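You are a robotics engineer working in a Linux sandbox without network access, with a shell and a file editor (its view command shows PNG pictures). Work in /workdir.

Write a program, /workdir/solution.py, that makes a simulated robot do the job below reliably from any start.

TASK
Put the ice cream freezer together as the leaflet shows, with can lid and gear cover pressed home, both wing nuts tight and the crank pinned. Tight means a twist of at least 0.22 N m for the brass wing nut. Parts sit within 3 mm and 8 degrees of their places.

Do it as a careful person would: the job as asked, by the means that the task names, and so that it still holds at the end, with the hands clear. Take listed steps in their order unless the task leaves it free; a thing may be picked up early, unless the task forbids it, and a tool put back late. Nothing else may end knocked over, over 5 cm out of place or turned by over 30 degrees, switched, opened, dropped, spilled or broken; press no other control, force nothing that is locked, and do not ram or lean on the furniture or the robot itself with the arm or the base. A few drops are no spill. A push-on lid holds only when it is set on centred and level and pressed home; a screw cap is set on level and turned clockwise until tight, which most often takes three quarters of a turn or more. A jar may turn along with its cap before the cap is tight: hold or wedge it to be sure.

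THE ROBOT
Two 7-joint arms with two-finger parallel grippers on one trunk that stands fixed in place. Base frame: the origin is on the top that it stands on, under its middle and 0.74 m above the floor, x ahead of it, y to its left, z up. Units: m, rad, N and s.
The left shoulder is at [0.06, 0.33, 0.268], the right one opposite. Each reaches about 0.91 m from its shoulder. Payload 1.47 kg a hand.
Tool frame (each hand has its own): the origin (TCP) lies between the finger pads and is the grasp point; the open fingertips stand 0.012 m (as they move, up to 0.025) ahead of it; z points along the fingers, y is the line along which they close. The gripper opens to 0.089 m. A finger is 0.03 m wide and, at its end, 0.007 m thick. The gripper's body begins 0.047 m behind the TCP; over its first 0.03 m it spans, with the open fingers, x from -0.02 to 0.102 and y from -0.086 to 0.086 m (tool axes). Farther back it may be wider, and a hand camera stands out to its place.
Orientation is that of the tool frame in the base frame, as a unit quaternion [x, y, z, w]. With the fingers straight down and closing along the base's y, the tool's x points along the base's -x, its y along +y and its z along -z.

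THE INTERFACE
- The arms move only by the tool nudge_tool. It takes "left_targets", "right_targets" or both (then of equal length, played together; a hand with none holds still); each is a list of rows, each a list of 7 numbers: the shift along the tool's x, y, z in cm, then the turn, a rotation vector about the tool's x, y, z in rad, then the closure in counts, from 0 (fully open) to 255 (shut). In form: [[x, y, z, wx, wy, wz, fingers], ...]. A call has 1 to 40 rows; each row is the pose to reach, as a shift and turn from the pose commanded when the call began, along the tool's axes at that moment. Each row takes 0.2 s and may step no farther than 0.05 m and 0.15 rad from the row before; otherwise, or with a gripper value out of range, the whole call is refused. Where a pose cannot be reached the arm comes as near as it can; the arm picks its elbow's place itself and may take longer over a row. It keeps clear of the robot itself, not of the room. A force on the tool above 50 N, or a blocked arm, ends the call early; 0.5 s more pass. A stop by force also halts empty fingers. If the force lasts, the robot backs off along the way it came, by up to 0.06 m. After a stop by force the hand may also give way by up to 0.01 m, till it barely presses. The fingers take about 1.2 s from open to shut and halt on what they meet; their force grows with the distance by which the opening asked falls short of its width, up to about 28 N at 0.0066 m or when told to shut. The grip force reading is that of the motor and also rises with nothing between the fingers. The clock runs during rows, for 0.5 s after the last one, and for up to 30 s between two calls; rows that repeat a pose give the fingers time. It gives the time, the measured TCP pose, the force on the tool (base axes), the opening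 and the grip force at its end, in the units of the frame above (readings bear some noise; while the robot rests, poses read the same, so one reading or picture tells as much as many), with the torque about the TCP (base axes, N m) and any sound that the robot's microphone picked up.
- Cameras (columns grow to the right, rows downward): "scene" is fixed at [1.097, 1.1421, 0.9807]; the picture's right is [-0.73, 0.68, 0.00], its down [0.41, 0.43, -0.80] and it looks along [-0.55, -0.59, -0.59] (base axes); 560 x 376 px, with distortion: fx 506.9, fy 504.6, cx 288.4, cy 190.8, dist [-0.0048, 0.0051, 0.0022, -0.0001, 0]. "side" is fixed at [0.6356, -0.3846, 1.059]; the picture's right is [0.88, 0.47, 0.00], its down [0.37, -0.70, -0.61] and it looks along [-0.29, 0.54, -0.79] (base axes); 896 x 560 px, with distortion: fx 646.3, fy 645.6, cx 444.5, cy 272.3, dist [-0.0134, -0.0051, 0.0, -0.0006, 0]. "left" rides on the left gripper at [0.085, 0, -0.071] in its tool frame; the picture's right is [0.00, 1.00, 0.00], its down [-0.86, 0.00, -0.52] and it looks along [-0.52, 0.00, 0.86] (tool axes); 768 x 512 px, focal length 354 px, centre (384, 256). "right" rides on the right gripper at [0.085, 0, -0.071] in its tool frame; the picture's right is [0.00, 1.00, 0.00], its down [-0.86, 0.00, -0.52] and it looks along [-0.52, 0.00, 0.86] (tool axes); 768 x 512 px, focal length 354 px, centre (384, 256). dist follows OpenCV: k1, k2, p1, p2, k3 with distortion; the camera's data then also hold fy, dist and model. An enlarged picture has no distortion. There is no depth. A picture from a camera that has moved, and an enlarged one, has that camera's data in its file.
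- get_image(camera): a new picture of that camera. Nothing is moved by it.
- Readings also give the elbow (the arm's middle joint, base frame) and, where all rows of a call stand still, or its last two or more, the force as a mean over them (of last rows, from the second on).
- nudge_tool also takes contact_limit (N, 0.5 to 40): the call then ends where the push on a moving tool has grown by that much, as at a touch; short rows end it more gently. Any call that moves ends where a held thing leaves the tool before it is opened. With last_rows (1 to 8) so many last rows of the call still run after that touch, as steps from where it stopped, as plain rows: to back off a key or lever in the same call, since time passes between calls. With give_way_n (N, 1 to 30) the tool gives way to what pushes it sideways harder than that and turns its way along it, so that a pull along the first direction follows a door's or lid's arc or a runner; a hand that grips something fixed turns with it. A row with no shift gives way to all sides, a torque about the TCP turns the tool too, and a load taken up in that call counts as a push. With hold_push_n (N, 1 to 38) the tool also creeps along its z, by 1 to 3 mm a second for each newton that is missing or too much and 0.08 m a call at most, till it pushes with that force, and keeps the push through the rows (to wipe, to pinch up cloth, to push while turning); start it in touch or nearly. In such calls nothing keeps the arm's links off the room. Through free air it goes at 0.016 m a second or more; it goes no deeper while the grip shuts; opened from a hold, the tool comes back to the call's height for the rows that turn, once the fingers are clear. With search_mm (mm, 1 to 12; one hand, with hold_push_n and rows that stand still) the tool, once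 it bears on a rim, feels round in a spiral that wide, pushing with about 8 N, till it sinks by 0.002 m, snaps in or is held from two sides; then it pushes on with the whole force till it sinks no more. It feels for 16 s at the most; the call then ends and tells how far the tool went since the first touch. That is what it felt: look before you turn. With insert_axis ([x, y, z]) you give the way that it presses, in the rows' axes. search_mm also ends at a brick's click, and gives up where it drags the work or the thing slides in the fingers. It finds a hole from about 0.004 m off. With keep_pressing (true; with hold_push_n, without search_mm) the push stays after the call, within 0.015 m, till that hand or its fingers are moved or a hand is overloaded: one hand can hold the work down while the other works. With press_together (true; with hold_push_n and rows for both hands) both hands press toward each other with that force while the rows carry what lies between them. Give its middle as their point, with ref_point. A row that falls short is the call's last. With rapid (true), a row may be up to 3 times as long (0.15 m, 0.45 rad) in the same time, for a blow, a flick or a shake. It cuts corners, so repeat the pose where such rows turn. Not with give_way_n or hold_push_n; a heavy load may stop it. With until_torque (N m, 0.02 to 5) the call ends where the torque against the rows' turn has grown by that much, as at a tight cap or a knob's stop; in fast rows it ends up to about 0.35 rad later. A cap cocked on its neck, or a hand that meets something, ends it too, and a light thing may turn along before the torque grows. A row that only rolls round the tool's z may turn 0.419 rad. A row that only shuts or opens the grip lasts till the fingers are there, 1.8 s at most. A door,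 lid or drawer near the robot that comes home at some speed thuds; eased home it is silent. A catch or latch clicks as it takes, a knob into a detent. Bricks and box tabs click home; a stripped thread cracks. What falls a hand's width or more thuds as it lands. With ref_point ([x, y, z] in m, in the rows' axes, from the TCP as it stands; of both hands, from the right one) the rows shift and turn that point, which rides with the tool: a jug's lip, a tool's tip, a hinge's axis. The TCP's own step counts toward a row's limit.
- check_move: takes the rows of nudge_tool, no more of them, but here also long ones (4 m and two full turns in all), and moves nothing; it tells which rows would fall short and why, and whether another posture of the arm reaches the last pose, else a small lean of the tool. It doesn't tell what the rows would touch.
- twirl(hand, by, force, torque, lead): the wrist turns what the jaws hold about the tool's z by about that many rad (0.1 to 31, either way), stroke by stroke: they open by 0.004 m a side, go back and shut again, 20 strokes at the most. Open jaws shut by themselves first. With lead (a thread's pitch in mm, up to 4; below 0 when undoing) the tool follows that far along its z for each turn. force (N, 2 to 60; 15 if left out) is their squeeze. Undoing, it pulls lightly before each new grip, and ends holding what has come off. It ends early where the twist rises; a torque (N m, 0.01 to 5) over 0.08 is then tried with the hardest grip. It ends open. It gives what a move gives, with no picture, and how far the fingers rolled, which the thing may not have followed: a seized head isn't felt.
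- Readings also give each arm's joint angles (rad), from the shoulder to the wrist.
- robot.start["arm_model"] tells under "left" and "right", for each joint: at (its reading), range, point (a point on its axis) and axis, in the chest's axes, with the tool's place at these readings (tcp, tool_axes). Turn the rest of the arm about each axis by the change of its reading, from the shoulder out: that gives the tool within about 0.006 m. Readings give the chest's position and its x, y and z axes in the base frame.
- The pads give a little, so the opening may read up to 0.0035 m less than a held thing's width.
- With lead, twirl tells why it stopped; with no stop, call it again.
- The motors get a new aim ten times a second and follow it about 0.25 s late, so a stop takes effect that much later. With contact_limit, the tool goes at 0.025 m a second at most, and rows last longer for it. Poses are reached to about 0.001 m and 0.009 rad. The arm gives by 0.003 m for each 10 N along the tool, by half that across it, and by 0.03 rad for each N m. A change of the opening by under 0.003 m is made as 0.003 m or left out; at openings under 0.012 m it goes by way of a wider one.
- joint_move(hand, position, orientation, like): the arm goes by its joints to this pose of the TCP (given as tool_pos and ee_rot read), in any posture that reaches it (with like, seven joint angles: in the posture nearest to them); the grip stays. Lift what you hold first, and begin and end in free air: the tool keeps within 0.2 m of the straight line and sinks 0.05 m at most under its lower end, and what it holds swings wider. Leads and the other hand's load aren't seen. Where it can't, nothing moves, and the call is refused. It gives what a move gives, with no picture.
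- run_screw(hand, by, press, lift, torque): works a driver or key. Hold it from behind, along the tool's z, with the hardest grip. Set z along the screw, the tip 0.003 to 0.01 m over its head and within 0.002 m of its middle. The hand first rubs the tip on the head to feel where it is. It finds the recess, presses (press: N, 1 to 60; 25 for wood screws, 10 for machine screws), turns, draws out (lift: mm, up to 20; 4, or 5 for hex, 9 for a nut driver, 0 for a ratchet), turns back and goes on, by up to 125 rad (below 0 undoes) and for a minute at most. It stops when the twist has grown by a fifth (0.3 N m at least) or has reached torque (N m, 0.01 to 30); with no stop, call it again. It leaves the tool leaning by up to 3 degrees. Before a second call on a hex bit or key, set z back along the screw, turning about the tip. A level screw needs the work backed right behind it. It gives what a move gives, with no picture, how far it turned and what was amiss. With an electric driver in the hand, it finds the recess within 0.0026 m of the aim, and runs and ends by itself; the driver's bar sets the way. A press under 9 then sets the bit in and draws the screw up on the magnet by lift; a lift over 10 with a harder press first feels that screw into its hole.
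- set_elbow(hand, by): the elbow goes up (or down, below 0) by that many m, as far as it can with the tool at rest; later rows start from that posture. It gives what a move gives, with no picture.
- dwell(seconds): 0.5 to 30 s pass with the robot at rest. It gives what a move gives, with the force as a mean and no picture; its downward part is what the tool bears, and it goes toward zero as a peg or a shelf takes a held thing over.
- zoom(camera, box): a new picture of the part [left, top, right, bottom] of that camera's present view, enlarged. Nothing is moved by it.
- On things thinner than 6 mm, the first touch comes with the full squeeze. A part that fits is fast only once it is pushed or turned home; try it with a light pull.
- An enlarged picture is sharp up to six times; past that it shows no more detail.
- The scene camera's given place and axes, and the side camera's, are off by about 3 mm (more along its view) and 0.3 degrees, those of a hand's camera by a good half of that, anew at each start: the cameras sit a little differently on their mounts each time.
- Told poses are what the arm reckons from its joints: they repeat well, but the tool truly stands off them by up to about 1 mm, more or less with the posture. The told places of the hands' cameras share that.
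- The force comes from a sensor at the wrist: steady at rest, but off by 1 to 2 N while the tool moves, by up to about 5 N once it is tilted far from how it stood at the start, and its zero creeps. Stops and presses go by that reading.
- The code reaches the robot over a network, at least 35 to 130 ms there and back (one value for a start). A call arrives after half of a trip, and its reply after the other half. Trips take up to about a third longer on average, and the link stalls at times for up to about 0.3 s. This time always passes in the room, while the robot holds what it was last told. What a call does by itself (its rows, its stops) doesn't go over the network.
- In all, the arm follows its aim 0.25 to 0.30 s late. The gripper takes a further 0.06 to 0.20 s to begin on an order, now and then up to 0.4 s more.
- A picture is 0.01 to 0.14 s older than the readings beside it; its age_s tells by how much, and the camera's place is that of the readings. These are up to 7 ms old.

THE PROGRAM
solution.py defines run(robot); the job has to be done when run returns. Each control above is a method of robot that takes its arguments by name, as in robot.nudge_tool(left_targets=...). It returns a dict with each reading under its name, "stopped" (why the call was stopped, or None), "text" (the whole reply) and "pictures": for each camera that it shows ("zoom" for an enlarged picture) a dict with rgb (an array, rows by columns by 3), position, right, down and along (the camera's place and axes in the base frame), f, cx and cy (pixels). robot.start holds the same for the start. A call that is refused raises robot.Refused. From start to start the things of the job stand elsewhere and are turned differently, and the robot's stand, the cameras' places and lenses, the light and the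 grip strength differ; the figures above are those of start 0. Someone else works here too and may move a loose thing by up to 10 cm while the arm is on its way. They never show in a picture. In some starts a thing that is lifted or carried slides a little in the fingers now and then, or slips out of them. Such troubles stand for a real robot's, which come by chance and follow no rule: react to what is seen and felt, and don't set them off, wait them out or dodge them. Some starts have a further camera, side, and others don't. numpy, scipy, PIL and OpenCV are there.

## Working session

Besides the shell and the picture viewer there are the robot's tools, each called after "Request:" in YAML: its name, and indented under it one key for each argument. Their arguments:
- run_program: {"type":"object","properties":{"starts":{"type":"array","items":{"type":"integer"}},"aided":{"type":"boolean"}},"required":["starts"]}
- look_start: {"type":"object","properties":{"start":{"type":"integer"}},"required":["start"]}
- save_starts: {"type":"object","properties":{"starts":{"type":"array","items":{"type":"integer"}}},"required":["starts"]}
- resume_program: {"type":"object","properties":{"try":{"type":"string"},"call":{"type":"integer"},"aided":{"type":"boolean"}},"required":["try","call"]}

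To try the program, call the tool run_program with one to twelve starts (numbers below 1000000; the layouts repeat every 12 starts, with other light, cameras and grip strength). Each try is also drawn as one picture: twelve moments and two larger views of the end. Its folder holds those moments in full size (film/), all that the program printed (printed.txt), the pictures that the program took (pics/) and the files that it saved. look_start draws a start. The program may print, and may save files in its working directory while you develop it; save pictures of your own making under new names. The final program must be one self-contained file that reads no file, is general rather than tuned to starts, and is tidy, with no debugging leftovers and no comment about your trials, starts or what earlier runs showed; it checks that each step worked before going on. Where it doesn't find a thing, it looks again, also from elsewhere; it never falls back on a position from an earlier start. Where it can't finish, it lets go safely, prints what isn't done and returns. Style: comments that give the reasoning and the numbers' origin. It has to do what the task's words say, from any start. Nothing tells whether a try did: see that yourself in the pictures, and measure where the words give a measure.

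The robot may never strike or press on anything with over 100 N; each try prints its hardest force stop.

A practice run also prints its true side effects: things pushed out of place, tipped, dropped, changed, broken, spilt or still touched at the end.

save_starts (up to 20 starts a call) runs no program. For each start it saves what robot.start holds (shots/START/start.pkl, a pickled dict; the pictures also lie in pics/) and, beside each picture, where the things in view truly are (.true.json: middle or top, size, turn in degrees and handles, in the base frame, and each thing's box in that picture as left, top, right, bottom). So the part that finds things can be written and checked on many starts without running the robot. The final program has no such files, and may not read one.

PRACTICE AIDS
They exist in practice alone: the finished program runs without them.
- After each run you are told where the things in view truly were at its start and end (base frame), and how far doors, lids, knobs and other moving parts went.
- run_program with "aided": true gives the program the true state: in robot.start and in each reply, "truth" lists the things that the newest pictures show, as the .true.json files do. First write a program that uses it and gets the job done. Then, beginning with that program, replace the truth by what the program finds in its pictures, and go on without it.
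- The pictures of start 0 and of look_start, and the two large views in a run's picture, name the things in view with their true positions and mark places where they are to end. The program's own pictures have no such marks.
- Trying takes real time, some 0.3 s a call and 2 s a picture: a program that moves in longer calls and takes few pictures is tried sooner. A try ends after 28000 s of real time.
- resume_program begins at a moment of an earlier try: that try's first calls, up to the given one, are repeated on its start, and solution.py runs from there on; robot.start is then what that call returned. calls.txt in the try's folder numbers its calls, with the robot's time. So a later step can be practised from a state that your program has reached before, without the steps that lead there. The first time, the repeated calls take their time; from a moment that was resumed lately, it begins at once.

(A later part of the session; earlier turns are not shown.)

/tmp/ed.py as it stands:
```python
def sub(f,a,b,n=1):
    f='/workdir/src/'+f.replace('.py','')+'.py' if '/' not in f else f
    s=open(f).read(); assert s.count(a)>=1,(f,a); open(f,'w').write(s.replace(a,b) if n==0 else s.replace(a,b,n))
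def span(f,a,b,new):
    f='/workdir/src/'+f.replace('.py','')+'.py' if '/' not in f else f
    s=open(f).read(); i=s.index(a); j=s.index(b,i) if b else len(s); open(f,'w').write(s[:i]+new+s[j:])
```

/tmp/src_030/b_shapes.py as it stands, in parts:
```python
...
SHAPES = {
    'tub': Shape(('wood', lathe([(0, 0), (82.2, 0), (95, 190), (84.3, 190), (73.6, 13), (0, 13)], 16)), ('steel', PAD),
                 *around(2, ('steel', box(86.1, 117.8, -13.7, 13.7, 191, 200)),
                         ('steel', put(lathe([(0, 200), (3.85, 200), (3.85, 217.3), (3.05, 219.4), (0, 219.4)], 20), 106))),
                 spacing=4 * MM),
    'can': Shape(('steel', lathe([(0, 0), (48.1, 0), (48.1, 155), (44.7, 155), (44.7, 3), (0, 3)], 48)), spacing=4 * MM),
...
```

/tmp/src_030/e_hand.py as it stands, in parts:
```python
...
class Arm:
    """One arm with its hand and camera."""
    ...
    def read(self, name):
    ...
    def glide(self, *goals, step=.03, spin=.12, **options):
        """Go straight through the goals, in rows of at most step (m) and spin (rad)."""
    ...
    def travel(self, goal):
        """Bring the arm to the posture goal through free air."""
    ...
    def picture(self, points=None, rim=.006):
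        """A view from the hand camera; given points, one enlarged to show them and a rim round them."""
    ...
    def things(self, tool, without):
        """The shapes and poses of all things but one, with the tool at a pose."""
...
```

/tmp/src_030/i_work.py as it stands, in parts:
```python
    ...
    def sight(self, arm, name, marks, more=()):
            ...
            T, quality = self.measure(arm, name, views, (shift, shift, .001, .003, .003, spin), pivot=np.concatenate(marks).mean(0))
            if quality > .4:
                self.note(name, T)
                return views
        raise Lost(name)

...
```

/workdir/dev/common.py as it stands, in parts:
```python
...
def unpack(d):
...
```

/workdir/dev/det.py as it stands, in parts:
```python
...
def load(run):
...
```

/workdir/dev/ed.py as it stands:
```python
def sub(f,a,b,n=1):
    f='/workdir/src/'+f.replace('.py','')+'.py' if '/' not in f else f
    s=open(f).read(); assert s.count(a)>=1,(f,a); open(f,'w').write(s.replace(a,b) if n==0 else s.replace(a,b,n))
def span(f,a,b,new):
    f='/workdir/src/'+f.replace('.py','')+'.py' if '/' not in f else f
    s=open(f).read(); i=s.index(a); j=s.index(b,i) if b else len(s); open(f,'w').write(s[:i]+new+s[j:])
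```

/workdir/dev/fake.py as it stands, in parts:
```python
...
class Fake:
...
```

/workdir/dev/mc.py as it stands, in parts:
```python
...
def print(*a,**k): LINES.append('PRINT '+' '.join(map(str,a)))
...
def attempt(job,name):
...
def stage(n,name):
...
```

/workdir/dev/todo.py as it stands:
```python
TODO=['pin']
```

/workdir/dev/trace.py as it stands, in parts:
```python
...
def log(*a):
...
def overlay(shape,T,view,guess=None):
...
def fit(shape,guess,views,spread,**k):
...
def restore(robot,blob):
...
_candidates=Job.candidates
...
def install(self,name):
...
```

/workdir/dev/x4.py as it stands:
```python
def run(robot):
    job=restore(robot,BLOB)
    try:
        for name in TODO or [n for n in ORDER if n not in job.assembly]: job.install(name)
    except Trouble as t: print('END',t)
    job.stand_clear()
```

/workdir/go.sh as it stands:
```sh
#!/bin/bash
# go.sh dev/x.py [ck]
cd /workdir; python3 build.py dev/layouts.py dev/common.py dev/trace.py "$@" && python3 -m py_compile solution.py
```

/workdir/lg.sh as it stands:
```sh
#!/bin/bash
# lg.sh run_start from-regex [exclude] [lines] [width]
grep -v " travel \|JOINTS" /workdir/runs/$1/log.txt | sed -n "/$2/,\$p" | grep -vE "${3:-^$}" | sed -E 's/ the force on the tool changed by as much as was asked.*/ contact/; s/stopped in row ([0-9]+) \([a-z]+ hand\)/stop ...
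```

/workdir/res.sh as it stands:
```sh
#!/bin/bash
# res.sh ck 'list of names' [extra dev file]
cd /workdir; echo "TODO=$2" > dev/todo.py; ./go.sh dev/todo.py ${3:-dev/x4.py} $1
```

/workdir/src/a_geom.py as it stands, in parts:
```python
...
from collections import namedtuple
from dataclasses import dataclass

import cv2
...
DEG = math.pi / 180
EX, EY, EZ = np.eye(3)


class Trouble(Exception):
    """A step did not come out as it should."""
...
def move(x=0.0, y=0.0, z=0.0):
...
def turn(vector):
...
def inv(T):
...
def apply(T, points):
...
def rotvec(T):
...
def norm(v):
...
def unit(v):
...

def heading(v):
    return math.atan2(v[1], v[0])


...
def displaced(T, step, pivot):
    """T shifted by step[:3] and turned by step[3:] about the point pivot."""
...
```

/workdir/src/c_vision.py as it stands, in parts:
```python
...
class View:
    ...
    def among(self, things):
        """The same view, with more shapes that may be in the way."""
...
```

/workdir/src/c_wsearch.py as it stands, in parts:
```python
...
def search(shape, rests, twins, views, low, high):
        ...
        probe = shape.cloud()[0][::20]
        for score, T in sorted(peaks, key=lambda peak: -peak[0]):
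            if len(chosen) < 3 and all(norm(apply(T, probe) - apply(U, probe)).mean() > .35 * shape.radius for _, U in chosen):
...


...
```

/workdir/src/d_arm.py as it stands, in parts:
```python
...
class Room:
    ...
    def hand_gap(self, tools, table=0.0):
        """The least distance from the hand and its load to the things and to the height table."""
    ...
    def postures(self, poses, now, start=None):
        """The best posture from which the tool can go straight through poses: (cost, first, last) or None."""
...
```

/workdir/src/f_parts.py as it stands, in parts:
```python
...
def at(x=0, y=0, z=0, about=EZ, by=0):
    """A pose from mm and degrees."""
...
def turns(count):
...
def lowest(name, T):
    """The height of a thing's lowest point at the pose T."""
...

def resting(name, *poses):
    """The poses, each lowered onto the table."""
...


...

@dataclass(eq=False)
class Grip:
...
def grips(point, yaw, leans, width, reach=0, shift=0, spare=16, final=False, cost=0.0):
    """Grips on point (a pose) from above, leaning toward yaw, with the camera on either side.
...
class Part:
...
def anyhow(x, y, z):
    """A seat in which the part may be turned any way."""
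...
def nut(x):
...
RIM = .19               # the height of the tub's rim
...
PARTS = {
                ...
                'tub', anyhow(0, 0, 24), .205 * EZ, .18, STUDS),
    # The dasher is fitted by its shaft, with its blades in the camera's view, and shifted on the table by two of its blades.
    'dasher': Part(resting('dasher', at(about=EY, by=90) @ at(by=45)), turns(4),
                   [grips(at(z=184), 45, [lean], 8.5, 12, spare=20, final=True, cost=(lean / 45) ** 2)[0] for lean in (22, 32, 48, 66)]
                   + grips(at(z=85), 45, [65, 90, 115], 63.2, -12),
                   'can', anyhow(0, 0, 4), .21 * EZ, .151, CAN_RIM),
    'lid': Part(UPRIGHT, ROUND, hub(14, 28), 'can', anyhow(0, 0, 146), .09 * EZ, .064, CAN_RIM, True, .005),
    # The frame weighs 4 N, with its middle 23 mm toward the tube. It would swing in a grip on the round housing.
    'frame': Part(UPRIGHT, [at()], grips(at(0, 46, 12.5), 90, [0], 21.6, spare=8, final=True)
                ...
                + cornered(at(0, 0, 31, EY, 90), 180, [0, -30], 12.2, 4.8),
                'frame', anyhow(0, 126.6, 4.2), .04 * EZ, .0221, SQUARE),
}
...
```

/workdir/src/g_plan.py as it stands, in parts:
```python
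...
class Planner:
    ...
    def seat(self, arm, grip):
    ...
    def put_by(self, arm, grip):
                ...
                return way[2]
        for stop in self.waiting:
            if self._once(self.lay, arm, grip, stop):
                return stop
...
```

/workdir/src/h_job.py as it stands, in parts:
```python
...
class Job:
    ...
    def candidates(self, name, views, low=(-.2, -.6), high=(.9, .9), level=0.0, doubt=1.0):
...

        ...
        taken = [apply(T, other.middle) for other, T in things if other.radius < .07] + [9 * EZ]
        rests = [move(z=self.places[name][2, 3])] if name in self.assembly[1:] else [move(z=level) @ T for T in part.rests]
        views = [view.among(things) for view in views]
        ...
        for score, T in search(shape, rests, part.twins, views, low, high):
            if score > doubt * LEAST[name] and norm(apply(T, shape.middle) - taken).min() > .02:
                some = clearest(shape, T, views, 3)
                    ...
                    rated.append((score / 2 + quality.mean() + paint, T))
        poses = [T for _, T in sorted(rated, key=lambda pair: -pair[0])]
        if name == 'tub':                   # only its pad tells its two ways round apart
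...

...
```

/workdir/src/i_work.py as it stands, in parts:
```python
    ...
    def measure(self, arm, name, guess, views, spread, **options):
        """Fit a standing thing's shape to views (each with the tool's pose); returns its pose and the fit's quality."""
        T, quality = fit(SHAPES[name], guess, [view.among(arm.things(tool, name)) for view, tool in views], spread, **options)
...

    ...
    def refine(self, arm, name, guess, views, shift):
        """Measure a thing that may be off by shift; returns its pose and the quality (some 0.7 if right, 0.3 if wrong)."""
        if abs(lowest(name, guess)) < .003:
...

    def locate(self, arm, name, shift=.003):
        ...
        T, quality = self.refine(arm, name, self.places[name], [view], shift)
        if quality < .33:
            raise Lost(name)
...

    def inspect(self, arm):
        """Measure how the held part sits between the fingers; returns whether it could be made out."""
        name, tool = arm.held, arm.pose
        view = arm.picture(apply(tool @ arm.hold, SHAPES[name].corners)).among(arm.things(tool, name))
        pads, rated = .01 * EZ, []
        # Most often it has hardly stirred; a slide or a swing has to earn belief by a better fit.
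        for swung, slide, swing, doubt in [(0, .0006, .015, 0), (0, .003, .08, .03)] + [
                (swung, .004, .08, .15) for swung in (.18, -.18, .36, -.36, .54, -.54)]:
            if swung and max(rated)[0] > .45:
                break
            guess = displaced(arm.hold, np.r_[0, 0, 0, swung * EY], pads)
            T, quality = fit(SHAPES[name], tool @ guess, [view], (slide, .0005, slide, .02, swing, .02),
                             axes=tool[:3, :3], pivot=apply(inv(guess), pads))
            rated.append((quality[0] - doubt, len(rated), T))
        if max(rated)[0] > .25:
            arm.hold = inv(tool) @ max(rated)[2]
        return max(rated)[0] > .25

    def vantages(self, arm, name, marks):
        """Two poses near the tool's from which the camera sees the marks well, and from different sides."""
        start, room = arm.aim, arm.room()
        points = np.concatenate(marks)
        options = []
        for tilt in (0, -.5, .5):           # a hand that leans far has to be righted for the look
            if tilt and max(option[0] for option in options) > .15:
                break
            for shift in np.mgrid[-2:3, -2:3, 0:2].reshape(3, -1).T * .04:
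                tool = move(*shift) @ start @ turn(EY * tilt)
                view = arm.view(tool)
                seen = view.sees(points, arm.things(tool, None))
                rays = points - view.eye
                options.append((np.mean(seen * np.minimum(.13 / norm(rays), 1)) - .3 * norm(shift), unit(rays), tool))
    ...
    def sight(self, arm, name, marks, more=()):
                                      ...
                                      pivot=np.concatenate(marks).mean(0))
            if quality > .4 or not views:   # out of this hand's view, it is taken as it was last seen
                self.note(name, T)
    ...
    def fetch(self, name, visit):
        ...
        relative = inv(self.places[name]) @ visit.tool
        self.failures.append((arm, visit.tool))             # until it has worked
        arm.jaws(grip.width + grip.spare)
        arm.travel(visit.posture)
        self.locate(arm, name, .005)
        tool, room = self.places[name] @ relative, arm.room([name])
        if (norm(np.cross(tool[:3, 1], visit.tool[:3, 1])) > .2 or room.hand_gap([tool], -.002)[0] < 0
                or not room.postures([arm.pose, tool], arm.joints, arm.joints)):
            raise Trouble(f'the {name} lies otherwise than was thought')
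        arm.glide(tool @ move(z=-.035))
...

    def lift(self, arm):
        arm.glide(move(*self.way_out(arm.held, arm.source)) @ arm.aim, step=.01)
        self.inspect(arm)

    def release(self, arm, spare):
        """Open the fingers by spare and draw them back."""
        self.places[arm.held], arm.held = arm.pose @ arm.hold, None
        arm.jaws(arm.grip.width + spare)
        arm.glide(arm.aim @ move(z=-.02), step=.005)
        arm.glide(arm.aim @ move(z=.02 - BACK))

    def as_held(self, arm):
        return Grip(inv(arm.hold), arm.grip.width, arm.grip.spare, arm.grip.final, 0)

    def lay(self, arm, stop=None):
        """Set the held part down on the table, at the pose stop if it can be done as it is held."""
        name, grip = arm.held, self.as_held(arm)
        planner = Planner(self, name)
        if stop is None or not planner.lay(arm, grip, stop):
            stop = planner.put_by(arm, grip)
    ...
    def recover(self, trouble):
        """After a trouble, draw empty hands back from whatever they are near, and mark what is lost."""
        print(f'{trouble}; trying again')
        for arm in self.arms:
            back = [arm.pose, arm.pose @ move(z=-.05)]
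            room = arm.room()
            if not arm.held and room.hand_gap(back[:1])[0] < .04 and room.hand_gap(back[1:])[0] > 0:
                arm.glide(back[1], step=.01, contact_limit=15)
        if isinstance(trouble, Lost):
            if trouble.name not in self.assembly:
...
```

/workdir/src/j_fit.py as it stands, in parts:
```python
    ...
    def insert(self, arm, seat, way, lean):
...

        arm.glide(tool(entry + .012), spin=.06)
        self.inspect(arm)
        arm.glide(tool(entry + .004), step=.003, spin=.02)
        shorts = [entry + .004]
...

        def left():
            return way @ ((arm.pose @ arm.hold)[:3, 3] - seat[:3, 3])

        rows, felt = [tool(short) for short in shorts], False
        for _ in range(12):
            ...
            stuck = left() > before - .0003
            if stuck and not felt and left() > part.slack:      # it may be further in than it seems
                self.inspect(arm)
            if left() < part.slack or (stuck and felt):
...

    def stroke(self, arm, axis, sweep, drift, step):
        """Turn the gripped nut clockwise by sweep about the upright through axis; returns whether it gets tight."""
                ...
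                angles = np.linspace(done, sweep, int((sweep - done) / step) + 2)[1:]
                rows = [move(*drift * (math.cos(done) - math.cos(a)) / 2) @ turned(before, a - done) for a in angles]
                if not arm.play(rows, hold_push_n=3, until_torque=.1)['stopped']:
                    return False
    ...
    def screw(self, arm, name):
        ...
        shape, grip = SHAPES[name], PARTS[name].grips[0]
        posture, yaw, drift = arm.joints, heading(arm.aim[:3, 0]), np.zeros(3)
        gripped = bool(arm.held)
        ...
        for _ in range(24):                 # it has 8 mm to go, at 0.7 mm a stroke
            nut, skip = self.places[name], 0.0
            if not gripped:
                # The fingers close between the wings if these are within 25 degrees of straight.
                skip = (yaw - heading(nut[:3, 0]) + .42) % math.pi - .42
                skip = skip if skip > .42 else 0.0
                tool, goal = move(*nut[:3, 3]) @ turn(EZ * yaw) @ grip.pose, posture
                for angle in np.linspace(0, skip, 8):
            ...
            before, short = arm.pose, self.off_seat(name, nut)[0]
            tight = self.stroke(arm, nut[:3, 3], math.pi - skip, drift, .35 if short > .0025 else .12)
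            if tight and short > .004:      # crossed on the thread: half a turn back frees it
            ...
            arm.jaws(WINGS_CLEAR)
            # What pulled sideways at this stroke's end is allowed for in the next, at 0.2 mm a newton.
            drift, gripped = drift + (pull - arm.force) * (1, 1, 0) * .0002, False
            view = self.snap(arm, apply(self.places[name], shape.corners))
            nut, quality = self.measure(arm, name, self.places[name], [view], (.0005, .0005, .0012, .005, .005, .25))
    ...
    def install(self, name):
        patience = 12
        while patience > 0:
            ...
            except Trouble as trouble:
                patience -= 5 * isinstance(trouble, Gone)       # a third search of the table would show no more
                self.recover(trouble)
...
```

```bash
cd /workdir && ./lg.sh 031_start37 "INSTALL frame" "release|fetch|sight [lr]" 12 150; echo ...; ./lg.sh 031_start37 "INSTALL nut 1" "release|sight [lr]" 62 150
```

```text
#### INSTALL frame
PLAN frame cost 4.6 left grip 0 stop False 0.7s
177 t=328.5 jaws l [287.7 297.4 260.3] F [-0.2 0. -0.4] Mz 0. w=29.7 
 fit#41 locate frame n=1 q=[0.66] d= [-0.65 -0.32 0.13] r= [-0.05 0.09 0.09]
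 fit#42 locate frame n=1 q=[0.02] d= [2.62 -0.4 0.02] r= [-0.03 0.06 5.59]
 fit#43 locate frame n=1 q=[0.17] d= [2.3 6. -1.98] r= [61.29 11.08 -14.24]
PRINT the frame is not where it was; trying again
186 t=339.4 recover l [214.7 504.7 122.9] F [-0.2 0.2 -0.3] Mz 0. w=29.7 cl15 
188 t=343.9 jaws l [240.8 487.7 269.] F [0. 0.5 -0.8] Mz 0.04 w=88.8 
 detect frame 2 (0,) [array([164., 562., 16.])] 0.3s
 detect frame 2 [array([164., 563., 16.])] 0.4s
 fit#44 examine frame n=2 q=[0.65 0.29] d= [0.08 1.19 0.5] r= [0.16 0.13 -0.01]
...
#### INSTALL nut 1
PLAN nut 1 cost 12.7 left grip 12 stop [350. 74. 9.] 25.7s
235 t=431.3 jaws l [268.2 339.2 308.] F [0.1 0.2 -0.2] Mz -0.01 w=59.1 
 fit#55 locate nut n=1 q=[0.78] d= [-1.33 -0.28 0.14] r= [-0.19 -0.14 -4.73]
240 t=438.3 fetch l [415.8 226.3 60.] F [-0.1 0.1 -0.4] Mz 0.02 w=59.1 
 fit#56 locate nut n=1 q=[0.76] d= [0.19 0.01 0.22] r= [0.07 -0.15 -0.15]
243 t=442.0 fetch l [402.7 233.1 28.5] F [0.3 0.3 -0.6] Mz 0.04 w=59.1 cl6 
244 t=444.0 jaws l [402.6 233.3 28.7] F [0.4 0.1 -0.5] Mz 0.03 w=47.9 
245 t=445.6 lift l [402.5 233.4 69.] F [0. 0.2 -1.] Mz 0.03 w=47.9 
 fit#57 inspect nut n=1 q=[0.73] d= [-0.13 0.13 -0.1] r= [-0.21 0.16 -0.13]
 fit#58 inspect nut n=1 q=[0.73] d= [-0.14 0.14 -0.09] r= [-0.23 0.17 -0.14]
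 fit#59 inspect nut n=1 q=[0.73] d= [-0.1 -0.01 0.12] r= [-0.11 -0.12 0.05]
 fit#60 inspect nut n=1 q=[0.72] d= [-0.11 -0.01 0.13] r= [-0.03 -0.16 0.05]
252 t=452.8 lay l [332.3 84.6 33.7] F [0.1 0.2 -0.7] Mz 0.03 w=47.9 
253 t=454.9 lay l [332.9 84.4 28.8] F [-0.1 0.5 0.] Mz 0.04 w=47.9 cl3 stop8: contact
254 t=456.2 jaws l [333. 84.4 28.8] F [0.1 0.4 -0.5] Mz 0.05 w=59.1 
 fit#61 locate nut n=1 q=[0.36] d= [-1.06 -2.96 -0.16] r= [0.08 0.01 3.44]
 fit#62 locate nut n=1 q=[0.7] d= [-0.21 -2.73 0.09] r= [13.71 -8.45 0.28]
PLAN nut 1 cost 8.9 right grip 15 stop [340. 77. 0.] 4.7s
261 t=471.0 jaws r [458.9 -560.5 455.9] F [-0.2 -0.5 0.1] Mz 0.01 w=59.1 
 fit#63 locate nut n=1 q=[0.75] d= [-0.08 0.28 0.01] r= [-0.08 -0.23 0.09]
266 t=476.8 fetch r [330. 84. 59.2] F [-0.2 -0.4 0.4] Mz 0. w=59.1 
 fit#64 locate nut n=1 q=[0.73] d= [0.4 -0.41 -0.26] r= [0.23 -0.17 0.18]
269 t=480.6 fetch r [330.2 83.2 24.1] F [-0.2 -0.8 0.2] Mz 0. w=59.1 cl6 
270 t=482.5 jaws r [333.4 86.4 33.8] F [0.5 -2.2 16.7] Mz -0.03 w=30.0 
271 t=484.6 jaws r [333.5 86.2 34.] F [-0.3 -0.7 0.1] Mz -0.01 w=59.1 
PRINT the fingers miss the nut 1; trying again
272 t=487.3 recover r [330.1 83.6 74.7] F [-0.3 -0.8 0.] Mz 0.01 w=59.1 cl15 
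PLAN nut 1 cost 10.9 left grip 16 stop [346. 67. 9.] 21.1s
275 t=515.0 jaws l [281.7 755.9 398.6] F [-0.3 0. 0.] Mz -0.01 w=59.1 
 fit#65 locate nut n=1 q=[0.18] d= [-5.92 -9.45 -0.01] r= [0.12 0.01 9.13]
 fit#66 locate nut n=1 q=[0.37] d= [-10.11 -7.31 0.2] r= [11.73 20.34 12.14]
PRINT the nut 1 lies otherwise than was thought; trying again
PLAN nut 1 cost 8.7 right grip 19 stop [330. 70. 0.] 5.4s
282 t=530.9 jaws r [458.9 -560. 456.1] F [-0.3 -0.5 0.1] Mz 0.01 w=59.1 
 fit#67 locate nut n=1 q=[0.17] d= [0.41 14.5 -0.05] r= [-0.07 -0.03 1.16]
 fit#68 locate nut n=1 q=[0.29] d= [3.2 14.13 -0.78] r= [-11.26 5.77 5.05]
PRINT the nut 1 is not where it was; trying again
288 t=540.0 jaws r [304.1 44.5 266.7] F [-0.1 -0.4 -0.1] Mz 0.02 w=88.8 
 detect nut 1 2 (0,) [array([328., 81., 9.]), array([328., 80., 9.])] 0.9s
 detect nut 1 2 [array([328., 82., 9.]), array([328., 82., 9.])] 3.0s
 fit#69 examine nut n=2 q=[0.68 0.59] d= [-0.26 1.17 0.47] r= [-0.03 0.08 3.98]
 fit#70 examine nut n=2 q=[0.69 0.59] d= [-0.01 -0.01 0.45] r= [-0.04 0.08 0.17]
PLAN nut 1 cost 9.9 left grip 15 stop [328. 82. 0.] 5.5s
300 t=566.6 jaws l [281.8 755.6 397.8] F [0.1 0.2 -0.1] Mz -0.01 w=59.1 
 fit#71 locate nut n=1 q=[0.73] d= [0.46 -0.07 -0.2] r= [0.08 -0.1 0.64]
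305 t=572.8 fetch l [320.2 74.2 59.9] F [0.2 0.1 -0.1] Mz 0.01 w=59.1 
 fit#72 locate nut n=1 q=[0.73] d= [0.04 -0.12 0.02] r= [0.12 0.05 0.04]
308 t=576.6 fetch l [320.1 74.6 24.5] F [0.1 0. 0.1] Mz 0.01 w=59.1 cl6 
309 t=578.5 jaws l [320.1 74.6 24.8] F [-0.2 -0.2 0.4] Mz 0. w=46.8 
310 t=580.1 lift l [320.1 74.6 64.9] F [-0.1 0.1 -0.4] Mz 0. w=46.8 
 fit#73 inspect nut n=1 q=[0.73] d= [-0.2 0.23 0.08] r= [0.47 -0.48 -0.03]
 fit#74 inspect nut n=1 q=[0.71] d= [-0.2 0.23 0.08] r= [0.42 -0.47 -0.03]
 fit#75 inspect nut n=1 q=[0.8] d= [-0.28 0.03 -0.03] r= [0.02 0.63 0.02]
 fit#76 inspect nut n=1 q=[0.78] d= [-0.28 0.04 -0.04] r= [0.06 0.69 0.03]
320 t=595.6 lay l [329.8 82. 38.5] F [0.3 -0.2 -1.] Mz -0.03 w=46.8 
321 t=598.0 lay l [329.9 81.9 31.7] F [0.3 0. -1.] Mz 0. w=46.8 cl3 stop9: contact
322 t=599.3 jaws l [330. 81.9 31.7] F [0.3 0.3 -1.] Mz 0.03 w=59.1 
 fit#77 locate nut n=1 q=[0.7] d= [2.06 1.62 -0.12] r= [0.28 0. 1.61]
PLAN nut 1 cost 6.3 right grip 0 stop False 1.3s
329 t=611.8 jaws r [458.6 -560.4 455.8] F [-0.4 -0.6 0.1] Mz 0.01 w=33.9 
 fit#78 locate nut n=1 q=[0.61] d= [-0.46 0.04 0.32] r= [-0.15 -0.08 0.46]
```

```bash
cd /workdir && python3 - <<'E'
import re,glob,collections,numpy as np
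D=collections.defaultdict(list)
for f in sorted(glob.glob('runs/03[01]_start*/log.txt')):
    grp=[]
    for l in open(f).read().split('\n')+['']:
        m=re.match(r'\s+fit#(\d+) (\w+) (\w+) n=\d+ q=\[(.*?)\] d=',l)
        key=m and (m[2],m[3])
        if grp and key!=grp[0][0]: D[grp[0][0]].append(max(g[1] for g in grp)); grp=[]
        if m and m[4].strip(): grp.append((key,max(map(float,m[4].split()))))
for k in sorted(D):
    if k[0] in('locate','sight','screw','inspect'): v=np.sort(D[k]); print(k,len(v),v[:9],'med',np.median(v).round(2))
E
```

```text
('inspect', 'can') 31 [0.58 0.59 0.63 0.64 0.65 0.66 0.67 0.68 0.71] med 0.79
('inspect', 'cover') 12 [0.64 0.7  0.71 0.72 0.73 0.73 0.74 0.74 0.74] med 0.74
('inspect', 'crank') 50 [0.37 0.43 0.51 0.54 0.55 0.55 0.55 0.55 0.56] med 0.66
('inspect', 'dasher') 68 [0.08 0.16 0.17 0.17 0.18 0.18 0.18 0.19 0.19] med 0.37
('inspect', 'frame') 18 [0.53 0.54 0.55 0.56 0.58 0.6  0.6  0.64 0.67] med 0.68
('inspect', 'gear') 12 [0.74 0.74 0.75 0.75 0.75 0.76 0.76 0.77 0.77] med 0.76
('inspect', 'lid') 20 [0.79 0.8  0.82 0.83 0.84 0.85 0.87 0.89 0.89] med 0.9
('inspect', 'nut') 65 [0.58 0.64 0.65 0.65 0.66 0.67 0.67 0.67 0.68] med 0.74
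('inspect', 'pin') 19 [0.7  0.76 0.77 0.79 0.8  0.81 0.82 0.82 0.84] med 0.84
('locate', 'can') 47 [0.49 0.52 0.52 0.54 0.56 0.56 0.56 0.57 0.57] med 0.67
('locate', 'cover') 18 [0.58 0.62 0.64 0.67 0.67 0.68 0.71 0.71 0.74] med 0.74
('locate', 'crank') 71 [0.52 0.53 0.53 0.55 0.57 0.57 0.57 0.57 0.58] med 0.63
('locate', 'dasher') 69 [0.1  0.37 0.41 0.43 0.46 0.46 0.47 0.48 0.51] med 0.62
('locate', 'frame') 29 [0.17 0.53 0.53 0.59 0.59 0.6  0.6  0.61 0.62] med 0.68
('locate', 'gear') 18 [0.66 0.68 0.68 0.69 0.7  0.7  0.73 0.73 0.75] med 0.75
('locate', 'lid') 30 [0.71 0.73 0.74 0.74 0.75 0.76 0.77 0.79 0.79] med 0.82
('locate', 'nut') 104 [0.   0.29 0.37 0.6  0.6  0.61 0.62 0.63 0.65] med 0.73
('locate', 'pin') 23 [0.67 0.67 0.68 0.68 0.73 0.75 0.75 0.76 0.79] med 0.86
('locate', 'tub') 39 [0.36 0.39 0.4  0.48 0.48 0.48 0.51 0.52 0.57] med 0.62
('screw', 'nut') 195 [0.08 0.08 0.24 0.58 0.6  0.63 0.67 0.67 0.67] med 0.77
('sight', 'can') 38 [0.4  0.52 0.53 0.55 0.56 0.58 0.58 0.59 0.59] med 0.83
('sight', 'frame') 27 [0.52 0.56 0.61 0.61 0.65 0.66 0.68 0.68 0.69] med 0.72
('sight', 'tub') 40 [0.5  0.53 0.54 0.55 0.56 0.58 0.58 0.58 0.59] med 0.66
```

```bash
cd /workdir && python3 - <<'E'
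exec(open('/tmp/ed.py').read())
span('f_parts',"    # The dasher is fitted by its shaft","                   'can', anyhow(0, 0, 4)",'''    # The dasher is fitted by its shaft, with its blades in the camera's view, and shifted on the table by two of
    # its blades. The more the shaft runs across the pads, the less it swings between them.
    'dasher': Part(resting('dasher', at(about=EY, by=90) @ at(by=45)), turns(4),
                   [grips(at(z=184), 45, [lean], 8.5, 12, spare=20, final=True, cost=cost)[0]
                    for lean, cost in ((35, 5), (46, 1), (56, 0), (66, .5))]
                   + grips(at(z=85), 45, [65, 90, 115], 63.2, -12),
''')
sub('f_parts',"'frame', anyhow(0, 126.6, 4.2), .04 * EZ, .0221, SQUARE),","'frame', anyhow(0, 126.6, 4.2), .04 * EZ, .0221, SQUARE, slack=.004),")
sub('f_parts','''def resting(''','''def proof(name):
    """The quality from which a fit is believed. Right ones reach 0.5 to 0.9, but wood stands out less on the table."""
    return .32 if name in ('tub', 'dasher') else .41


def resting(''')
sub('i_work','''returns its pose and the quality (some 0.7 if right, 0.3 if wrong)."""''','''returns its pose and the fit's quality."""''')
sub('i_work','if quality < .33:','if quality < proof(name):')
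sub('i_work','if quality > .4 or not views: ','if quality > proof(name) or not views: ')
sub('h_job','''        if quality > .4:
            self.note(name, T)
        return quality > .4''','''        if quality > max(proof(name), .4):
            self.note(name, T)
        return quality > max(proof(name), .4)''')
span('i_work','    def inspect(self, arm):','    def vantages(','''    def inspect(self, arm):
        """Measure how the held part sits between the fingers; returns whether it could be made out."""
        name, shape, tool, pads = arm.held, SHAPES[arm.held], arm.pose, .01 * EZ
        # It can swing about the pads, and slide between them along its weight or against a push.
        y = tool[:3, 1]
        across = unit(np.cross(y, EZ + .01 * tool[:3, 2]))
        axes = np.c_[across, y, np.cross(across, y)]

        def rate(hold, view, slide, swing, doubt):
            T, quality = fit(shape, tool @ hold, [view.among(arm.things(tool, name))],
                             (max(slide / 4, .0006), .0005, slide, .02, swing, .02), axes, apply(inv(hold), pads))
            return quality[0] - doubt, inv(tool) @ T

        # Most often it has hardly stirred; a slide or a swing has to earn belief by a better fit.
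        view = arm.picture(apply(tool @ arm.hold, shape.corners))
        rated = [rate(arm.hold, view, .0006, .015, 0), rate(arm.hold, view, .004, .08, .06)]
        if max(rated, key=first)[0] < .42:
            view = arm.picture()
            for swung in sorted(np.arange(-1.6, 1.61, .16), key=abs):
                rated.append(rate(displaced(arm.hold, np.r_[0, 0, 0, swung * EY], pads), view, .004, .08, .1))
                if rated[-1][0] > .45:
                    break
            rated.append(rate(max(rated, key=first)[1], view, .003, .05, .08))
        quality, hold = max(rated, key=first)
        if quality > .25:
            before, arm.hold = arm.hold, hold
            if norm(rotvec(inv(before) @ hold)) > 10 * DEG:
                raise Trouble(f'the {name} has swung in the fingers')
        return quality > .25

''')
sub('a_geom','''def heading(v):''','''def first(items):
    return items[0]


def heading(v):''')
span('i_work','    def lift(self, arm):','    def release(','''    def lift(self, arm):
        arm.glide(move(*self.way_out(arm.held, arm.source)) @ arm.aim, step=.01)
        self.inspect(arm)
        if arm.held == 'dasher' and arm.grip.final:
            self.upend(arm)

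    def upend(self, arm):
        """Stand the dasher on end over the place where it lay, so that it hangs from the fingers on its way."""
        T, room = arm.aim @ arm.hold, arm.room()
        toward, floor = -unit(T[:3, 2] * (1, 1, 0)), lowest('dasher', T)
        for shift in (.09, 0, .18):         # from the hand staying over its place to the foot doing so
            way = [displaced(T, np.r_[shift * (1 - math.cos(angle)) * toward, angle * np.cross(EZ, toward)], arm.aim[:3, 3])
                   for angle in np.linspace(0, math.acos(T[2, 2]), 13)]
            tools = [move(z=floor - lowest('dasher', U)) @ U @ inv(arm.hold) for U in way]
            if room.hand_gap(tools).min() > .008 and room.postures(tools, arm.joints, arm.joints):
                arm.glide(*tools[1:], spin=.08)
                return

''')
sub('i_work','''        arm.travel(visit.posture)
        self.inspect(arm)
        tool = goal @ inv(arm.hold)
        arm.glide(move(z=.006) @ tool, step=.015)
        arm.glide(move(z=-.003) @ tool, step=.001, contact_limit=3)
''','''        self.failures.append((arm, visit.tool))             # until it has worked
        arm.travel(visit.posture)
        self.failures.pop()
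        self.inspect(arm)
        tool = goal @ inv(arm.hold)
        if not arm.glide(move(z=.006) @ tool, step=.005, contact_limit=8)['stopped']:
            arm.glide(move(z=-.003) @ tool, step=.001, contact_limit=3)
''')
sub('i_work','''            if not arm.held and room.hand_gap(back[:1])[0] < .04 and room.hand_gap(back[1:])[0] > 0:
                arm.glide(back[1], step=.01, contact_limit=15)
''','''            if arm.held and room.hand_gap(back[:1])[0] < .008:
                arm.glide(move(*self.way_out(arm.held, arm.pose @ arm.hold)) @ arm.pose, step=.004, contact_limit=15)
            elif not arm.held and room.hand_gap(back[:1])[0] < .04 and room.hand_gap(back[1:])[0] > 0:
                arm.glide(back[1], step=.01, contact_limit=15)
''')
sub('i_work','''"""After a trouble, draw empty hands back from whatever they are near, and mark what is lost."""
        print(f'{trouble}; trying again')
        for arm in self.arms:
''','''"""After a trouble, mark what is lost, and draw the hands back from whatever they are near."""
        print(f'{trouble}; trying again')
        if isinstance(trouble, Lost):
            if trouble.name not in self.assembly:
                self.lost[trouble.name] = self.places.pop(trouble.name)
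            if trouble.name in self.assembly or self.over_tub(self.lost[trouble.name]):
                top = 'frame' if 'frame' in self.assembly else 'tub'        # the frame hides much of the tub
                self.lost = {top: self.places[top], **self.lost}
        for arm in self.arms:
''')
s=open('src/i_work.py').read(); i=s.rindex('        if isinstance(trouble, Lost):'); open('src/i_work.py','w').write(s[:i])
span('g_plan','        for stop in self.waiting:\n            if self._once(self.lay, arm, grip, stop):',None,'''        # Failing that it is let go leaning, with the hand as much more upright as it takes.
        for share in (0, .25, .5, .75, 1):
            for stop in self.waiting:
                fingers = (stop @ grip.pose)[:3, 2]
                spin = share * math.acos(np.clip(-fingers[2], -1, 1)) * unit(np.cross(EZ, fingers))
                T = resting(self.name, displaced(stop, np.r_[0, 0, 0, spin], apply(stop, self.shape.middle)))[0]
                if self.lay(arm, grip, T):
                    return T
        raise Trouble(f'the {self.name} cannot be set down as it is held')
''')
E
grep -n "first" src/*.py | grep -v "key=first\|#\|\"\"\"" | cut -c1-150
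```

```text
src/a_geom.py:72:def first(items):
src/a_geom.py:147:        first = np.argmin(norm(np.roll(face, -1, 0) - np.roll(face, -2, 0)))
src/a_geom.py:148:        a, b, c = np.roll(face, -first, 0)
src/a_geom.py:169:        edges, first = [], 0
src/a_geom.py:172:            for k, face in enumerate(np.round(faces * 1e7).astype(int).tolist(), first):
src/a_geom.py:176:            first += len(faces)
src/d_arm.py:229:        first, cost = Q, np.zeros(len(Q))
src/d_arm.py:241:            Q, first, cost = Q[good], first[good], np.maximum(cost, here)[good]
src/d_arm.py:245:        cost = cost + .25 * np.abs(first - now).max(1) + .15 * np.abs(first - now).sum(1) + (np.abs(first[:, 1]) < .05)
src/d_arm.py:247:        return cost[k], first[k], Q[k]
src/e_hand.py:71:        for first in range(0, len(poses), 40):
src/e_hand.py:72:            steps = [inv(self.aim) @ T for T in poses[first:first + 40]]
src/e_hand.py:78:            self._settle(poses[first:first + 40][-1])
src/h_job.py:202:        first, self.places = self.places, {'tub': self.places['tub']}
src/h_job.py:205:        for name, T in first.items():
```

```bash
cd /workdir && python3 - <<'E'
exec(open('/tmp/ed.py').read())
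sub('a_geom','''def first(items):
    return items[0]


''','')
sub('a_geom','from dataclasses import dataclass\n','from dataclasses import dataclass, replace\nfrom operator import itemgetter\n')
sub('a_geom','EX, EY, EZ = np.eye(3)\n','EX, EY, EZ = np.eye(3)\nFIRST = itemgetter(0)\n')
sub('i_work','key=first','key=FIRST',0)
sub('i_work','''        if quality > .25:
            before, arm.hold = arm.hold, hold
            if norm(rotvec(inv(before) @ hold)) > 10 * DEG:
                raise Trouble(f'the {name} has swung in the fingers')
        return quality > .25
''','''        if quality > .25:
            arm.hold = hold
        return quality > .25

    def check_hold(self, arm):
        """Look at the held part, and give up the plan for it if it has swung or cannot be made out."""
        before = arm.hold
        if not self.inspect(arm) and arm.grip.final:
            arm.grip = replace(arm.grip, final=False)
            raise Trouble(f'the {arm.held} cannot be made out in the hand')
        if norm(rotvec(inv(before) @ arm.hold)) > 10 * DEG:
            raise Trouble(f'the {arm.held} has swung in the fingers')
''')
sub('i_work','''        self.failures.pop()
        self.inspect(arm)
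''','''        self.failures.pop()
        self.check_hold(arm)
''')
sub('j_fit','''        arm.travel(visit.posture)
        views = self.sight(''','''        arm.travel(visit.posture)
        self.check_hold(arm)
        views = self.sight(''')
sub('j_fit','''        arm.glide(tool(entry + .012), spin=.06)
        self.inspect(arm)
''','''        if arm.glide(tool(entry + .012), step=.005, spin=.06, contact_limit=10)['stopped']:
            self.check_hold(arm)
            return left()
        self.check_hold(arm)
''')
sub('j_fit','''        def left():
            return way @ ((arm.pose @ arm.hold)[:3, 3] - seat[:3, 3])

        rows, felt''','''        rows, felt''')
sub('j_fit','''        if arm.glide(tool(entry + .012)''','''        def left():
            return way @ ((arm.pose @ arm.hold)[:3, 3] - seat[:3, 3])

        if arm.glide(tool(entry + .012)''')
sub('j_fit','''        if arm.glide(tool(entry + .012), step=.005, spin=.06, contact_limit=10)['stopped']:
            self.check_hold(arm)
            return left()
        self.check_hold(arm)
''','''        stopped = arm.glide(tool(entry + .012), step=.005, spin=.06, contact_limit=10)['stopped']
        self.check_hold(arm)
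        if stopped:
            return left()
''')
sub('j_fit','''it may be further in than it seems
                self.inspect(arm)''','''it may be further in than it seems
                self.check_hold(arm)''')
sub('j_fit','patience = 12','patience = 24')
sub('j_fit','patience -= 5 * isinstance(trouble, Gone)       # a third search','patience -= 8 * isinstance(trouble, Gone)       # a fourth search')
span('h_job','        rests = [move(z=self.places[name][2, 3])]','            if score > doubt','''        rests = [move(z=self.places[name][2, 3])] if name in self.assembly[1:] else part.rests
        shift, rated, unmasked = max(shape.radius / 22, .004), [], views
        views, spread = [view.among(things) for view in views], (shift, shift, .001, .01, .01, .08)
        if level:                           # what has fallen onto the tub lies on rims and brackets of several heights
            rests, spread = perches(name, level), (shift, shift, .007, .12, .12, .08)
        for score, T in search(shape, rests, part.twins, unmasked if level else views, low, high):
''')
sub('f_parts','''@dataclass(eq=False)''','''def perches(name, level):
    """Poses of a part on something uneven at that height: each of its rests, and for a long part also aslant."""
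    middle = SHAPES[name].middle
    slants = (0, -.25, .25, -.5, .5, -.8, .8) if name == 'dasher' else (0,)
    return [displaced(T, np.r_[level * EZ, slant * EY], apply(T, middle)) for T in PARTS[name].rests for slant in slants]


@dataclass(eq=False)''')
for f in ('g_plan','h_job','c_wsearch'):
    s=open(f'src/{f}.py').read()
    for v in ('way','pair','found'): s=s.replace(f'key=lambda {v}: {v}[0]','key=FIRST')
    s=s.replace('key=lambda pair: -pair[0]','key=FIRST, reverse=True').replace('key=lambda peak: -peak[0]','key=FIRST, reverse=True')
    open(f'src/{f}.py','w').write(s)
E
./go.sh; cat > /tmp/t2.py <<'E'
import sys; sys.argv=['x']; exec(open('/workdir/dev/mc.py').read())
import glob
ims=[]
for run in ('031_start42','031_start44','030_start24'):
    fs=sorted(glob.glob(f'/workdir/runs/{run}/det*dashe.pkl'),key=lambda f:int(f.split('det')[1].split('_')[0]))
    for f in fs[:3]:
        d=pickle.load(open(f,'rb'))
        if len(d['box'])<2: continue
        job=Job(Fake(0)); job.places=d['places']; job.assembly=['tub','can']; views=[unpack(v) for v in d['views']]
        t=time.time(); _s=search
        def search(*a):
            r=_s(*a); say('  scores',[round(s,2) for s,T in r][::3]); return r
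        r=_candidates(job,'dasher',views,*d['box'][:2],RIM); search=_s
        say(run,f[-16:],len(views),[((apply(T,SHAPES['dasher'].middle)*1e3).round(),round(T[2,2],2)) for T in r[:3]],'%.1fs'%(time.time()-t))
    if r: ims.append(cv2.resize(overlay(SHAPES['dasher'],r[0],views[-1]),(600,400)))
cv2.imwrite('/tmp/m.jpg',np.hstack(ims))
E
python3 /tmp/t2.py
```

```text
  scores [1.16, 1.14, 1.26, 1.19, 0.99, 0.99, 1.01]
031_start42 det149_dashe.pkl 2 [(array([441.,  36., 220.]), np.float64(-0.31)), (array([442.,  37., 222.]), np.float64(-0.44)), (array([505.,  35., 227.]), np.float64(0.45))] 4.1s
  scores [1.11, 1.12, 1.29, 1.06, 0.99, 0.95, 0.98]
031_start42 det151_dashe.pkl 3 [(array([443.,  36., 217.]), np.float64(-0.36)), (array([443.,  36., 217.]), np.float64(-0.38)), (array([500.,  35., 235.]), np.float64(0.37))] 4.1s
  scores [1.08, 1.03, 1.27, 0.94, 1.0, 0.97, 0.96]
031_start42 det153_dashe.pkl 3 [(array([442.,  36., 217.]), np.float64(-0.36)), (array([443.,  36., 217.]), np.float64(-0.38)), (array([499.,  35., 236.]), np.float64(0.37))] 4.2s
  scores [1.16, 1.32, 1.07, 1.12, 0.95, 0.98, 0.99]
031_start44 det219_dashe.pkl 2 [(array([264., 240., 218.]), np.float64(0.3)), (array([263., 238., 217.]), np.float64(0.24)), (array([263., 238., 221.]), np.float64(0.37))] 3.3s
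  scores [1.25, 1.32, 1.11, 1.22, 1.03, 1.05, 1.05]
031_start44 det221_dashe.pkl 3 [(array([264., 240., 216.]), np.float64(0.28)), (array([264., 240., 218.]), np.float64(0.32)), (array([263., 239., 217.]), np.float64(0.25))] 5.2s
  scores [1.12, 1.28, 0.99, 1.13, 0.9, 0.97, 0.84]
031_start44 det223_dashe.pkl 3 [(array([264., 240., 215.]), np.float64(0.3)), (array([265., 240., 215.]), np.float64(0.31)), (array([264., 240., 215.]), np.float64(0.28))] 4.6s
  scores [0.75, 0.78, 0.79, 0.91, 0.84, 1.1, 0.99]
030_start24 det260_dashe.pkl 2 [(array([251., 225., 223.]), np.float64(0.66)), (array([251., 225., 223.]), np.float64(0.66)), (array([258., 230., 216.]), np.float64(-0.68))] 1.7s
  scores [0.72, 0.75, 0.77, 0.78, 0.78, 1.03, 0.96]
030_start24 det262_dashe.pkl 3 [(array([252., 225., 222.]), np.float64(0.66)), (array([258., 230., 215.]), np.float64(-0.66))] 1.9s
  scores [0.74, 0.81, 0.82, 0.83, 0.79, 0.97, 0.93]
030_start24 det265_dashe.pkl 3 [(array([251., 225., 223.]), np.float64(0.66)), (array([258., 230., 215.]), np.float64(-0.66))] 1.8s
```

```bash
cd /workdir && python3 - <<'E'
s=open('/tmp/t2.py').read()
s=s.replace("for f in fs[:3]:","for f in fs[1:2]:").replace("    if r: ims","    job=stage(int(run[-2:])%12,'dasher'); job.places.update(d['places']); job.places['dasher']=r[0]; say(attempt(job,'dasher'))\n    if r: ims")
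open('/tmp/t2.py','w').write(s)
E
(python3 /tmp/t2.py | grep -v "scores\|det" ; python3 dev/mc.py plain dasher 0 1 2 3 ) > /tmp/o1 2>&1 & python3 dev/mc.py plain dasher 4 5 6 7 8 9 10 11 > /tmp/o2 2>&1; wait; cat /tmp/o1 /tmp/o2
```

```text
(True, 'r2 6s ')
(True, 'l2 6s ')
(True, 'l2 6s ')
0 dasher ok  l2 6s 
1 dasher ok  l2 6s 
2 dasher ok  l2 5s 
3 dasher ok  l2 6s 
4 dasher ok  r2 7s 
5 dasher ok  l2 6s 
6 dasher ok  l7 r2 14s 
7 dasher ok  l2 5s 
8 dasher ok  r2 5s 
9 dasher ok  r6 l2 12s 
10 dasher ok  l3 6s 
11 dasher ok  l2 6s 
```

```bash
cd /workdir && python3 - <<'E'
exec(open('/tmp/ed.py').read())
sub('j_fit','def stroke(self, arm, axis, sweep, drift, step):','def stroke(self, arm, axis, sweep, step):')
sub('j_fit','''                rows = [move(*drift * (math.cos(done) - math.cos(a)) / 2) @ turned(before, a - done) for a in angles]
                if not arm.play(rows, hold_push_n=3, until_torque=.1)['stopped']:''','''                if not arm.play([turned(before, a - done) for a in angles], hold_push_n=3, until_torque=.1)['stopped']:''')
sub('j_fit','posture, yaw, drift = arm.joints','posture, yaw, offset = arm.joints')
sub('j_fit','''            nut, skip = self.places[name], 0.0
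''','''            nut, skip = self.places[name], 0.0
            axis = nut[:3, 3] + offset
''')
sub('j_fit','tool, goal = move(*nut[:3, 3]) @ turn(EZ * yaw)','tool, goal = move(*axis) @ turn(EZ * yaw)')
sub('j_fit','self.stroke(arm, nut[:3, 3], math.pi - skip, drift, .35','self.stroke(arm, axis, math.pi - skip, .35')
sub('j_fit','''            # What pulled sideways at this stroke's end is allowed for in the next, at 0.2 mm a newton.
            drift, gripped = drift + (pull - arm.force) * (1, 1, 0) * .0002, False
''','''            # A sideways pull at the stroke's end tells that the true axis lies that way, by some 0.1 mm a newton.
            offset, gripped = np.clip(offset + (pull - arm.force) * (1, 1, 0) * .0001, -.0015, .0015), False
''')
E
cat > dev/x5.py <<'E'
_play=Arm.play
def play(self,poses,**o):
    if 'until_torque' in o and 'nut 1' in self.job.assembly: o=dict(o,give_way_n=1.5)
    return _play(self,poses,**o)
Arm.play=play
exec(open('/workdir/dev/x4.py').read()) if 0 else None
def run(robot):
    job=restore(robot,BLOB)
    try:
        for name in TODO: job.install(name)
    except Trouble as t: print('END',t)
E
./res.sh runs/031_start46/ck_0220_nut1.pkl "['nut 1','nut 2']" dev/x5.py
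```

```text
resume at call 220
```

Request:
resume_program:
  try: "runs/031_start46"
  call: 220

```text
start 46: the program crashed; ended at 399 s after 11 calls; force stops 0; side effects: ic nut0 is still touched; picture: runs/032_start46/film.png
truly, at the start (base frame, m): ice cream tub middle [0.27, 0.251, 0.11], turned 90.0 degrees; cream can middle [0.153, 0.036, 0.078], turned 16.0 degrees; ice cream dasher middle [0.341, 0.009, 0.032], turned -109.0 degrees; gear frame middle [0.265, 0.463, 0.016], turned 90.0 degrees; bevel gear middle [0.204, 0.619, 0.013], turned -176.0 degrees; freezer crank middle [0.337, 0.496, 0.013], turned 95.0 degrees; crank pin middle [0.335, 0.642, 0.02], turned 142.0 degrees; cream can lid middle [0.19, -0.153, 0.014], turned -92.0 degrees; brass wing nut middle [0.429, 0.464, 0.009], turned 95.0 degrees; brass wing nut middle [0.435, 0.297, 0.009], turned 26.0 degrees; gear cover middle [0.076, 0.532, 0.018], turned 148.0 degrees; leaflet middle [-0.1, 0.588, 0.133], turned 86.0 degrees
truly, at the end (base frame, m): ice cream tub middle [0.288, 0.218, 0.11], turned 90.0 degrees; cream can middle [0.288, 0.217, 0.102], turned 46.0 degrees; ice cream dasher middle [0.288, 0.218, 0.131], turned 45.0 degrees; gear frame middle [0.288, 0.27, 0.216], turned 90.0 degrees; bevel gear middle [0.204, 0.619, 0.013], turned -176.0 degrees; freezer crank middle [0.337, 0.496, 0.013], turned 95.0 degrees; crank pin middle [0.335, 0.642, 0.02], turned 142.0 degrees; cream can lid middle [0.288, 0.217, 0.184], turned -32.0 degrees; brass wing nut middle [0.429, 0.462, 0.052], turned -120.0 degrees; brass wing nut middle [0.435, 0.297, 0.009], turned 26.0 degrees; gear cover middle [0.076, 0.532, 0.018], turned 148.0 degrees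; pin block middle [0.382, 0.57, 0.014], turned 90.0 degrees
Traceback (most recent call last):
  File "solution.py", line 2401, in run
    for name in TODO: job.install(name)
                      ~~~~~~~~~~~^^^^^^
  File "solution.py", line 2362, in install
    log('#### INSTALL',name); _install(self,name); b=PARTS[name].base
                              ~~~~~~~~^^^^^^^^^^^
  File "solution.py", line 2214, in install
    if self.advance(name):
       ~~~~~~~~~~~~^^^^^^
  File "solution.py", line 2378, in advance
    return _advance(self,name)
  File "solution.py", line 2201, in advance
    self.lift(arm)
    ~~~~~~~~~^^^^^
  File "solution.py", line 1941, in lift
    self.inspect(arm)
    ~~~~~~~~~~~~^^^^^
  File "solution.py", line 1842, in inspect
    rated = [rate(arm.hold, view, .0006, .015, 0), rate(arm.hold, view, .004, .08, .06)]
             ~~~~^^^^^^^^^^^^^^^^^^^^^^^^^^^^^^^^
  File "solution.py", line 1836, in rate
    T, quality = fit(shape, tool @ hold, [view.among(arm.things(tool, name))],
                 ~~~^^^^^^^^^^^^^^^^^^^^^^^^^^^^^^^^^^^^^^^^^^^^^^^^^^^^^^^^^^
TypeError: fit() takes 4 positional arguments but 6 were given
```

```bash
cd /workdir && python3 - <<'E'
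exec(open('/tmp/ed.py').read())
sub('i_work','''            T, quality = fit(shape, tool @ hold, [view.among(arm.things(tool, name))],
                             (max(slide / 4, .0006), .0005, slide, .02, swing, .02), axes, apply(inv(hold), pads))''','''            spread = max(slide / 4, .0006), .0005, slide, .02, swing, .02
            T, quality = fit(shape, tool @ hold, [view.among(arm.things(tool, name))], spread,
                             axes=axes, pivot=apply(inv(hold), pads))''')
E
./res.sh runs/031_start46/ck_0220_nut1.pkl "['nut 1','nut 2']" dev/x5.py
```

```text
resume at call 220
```

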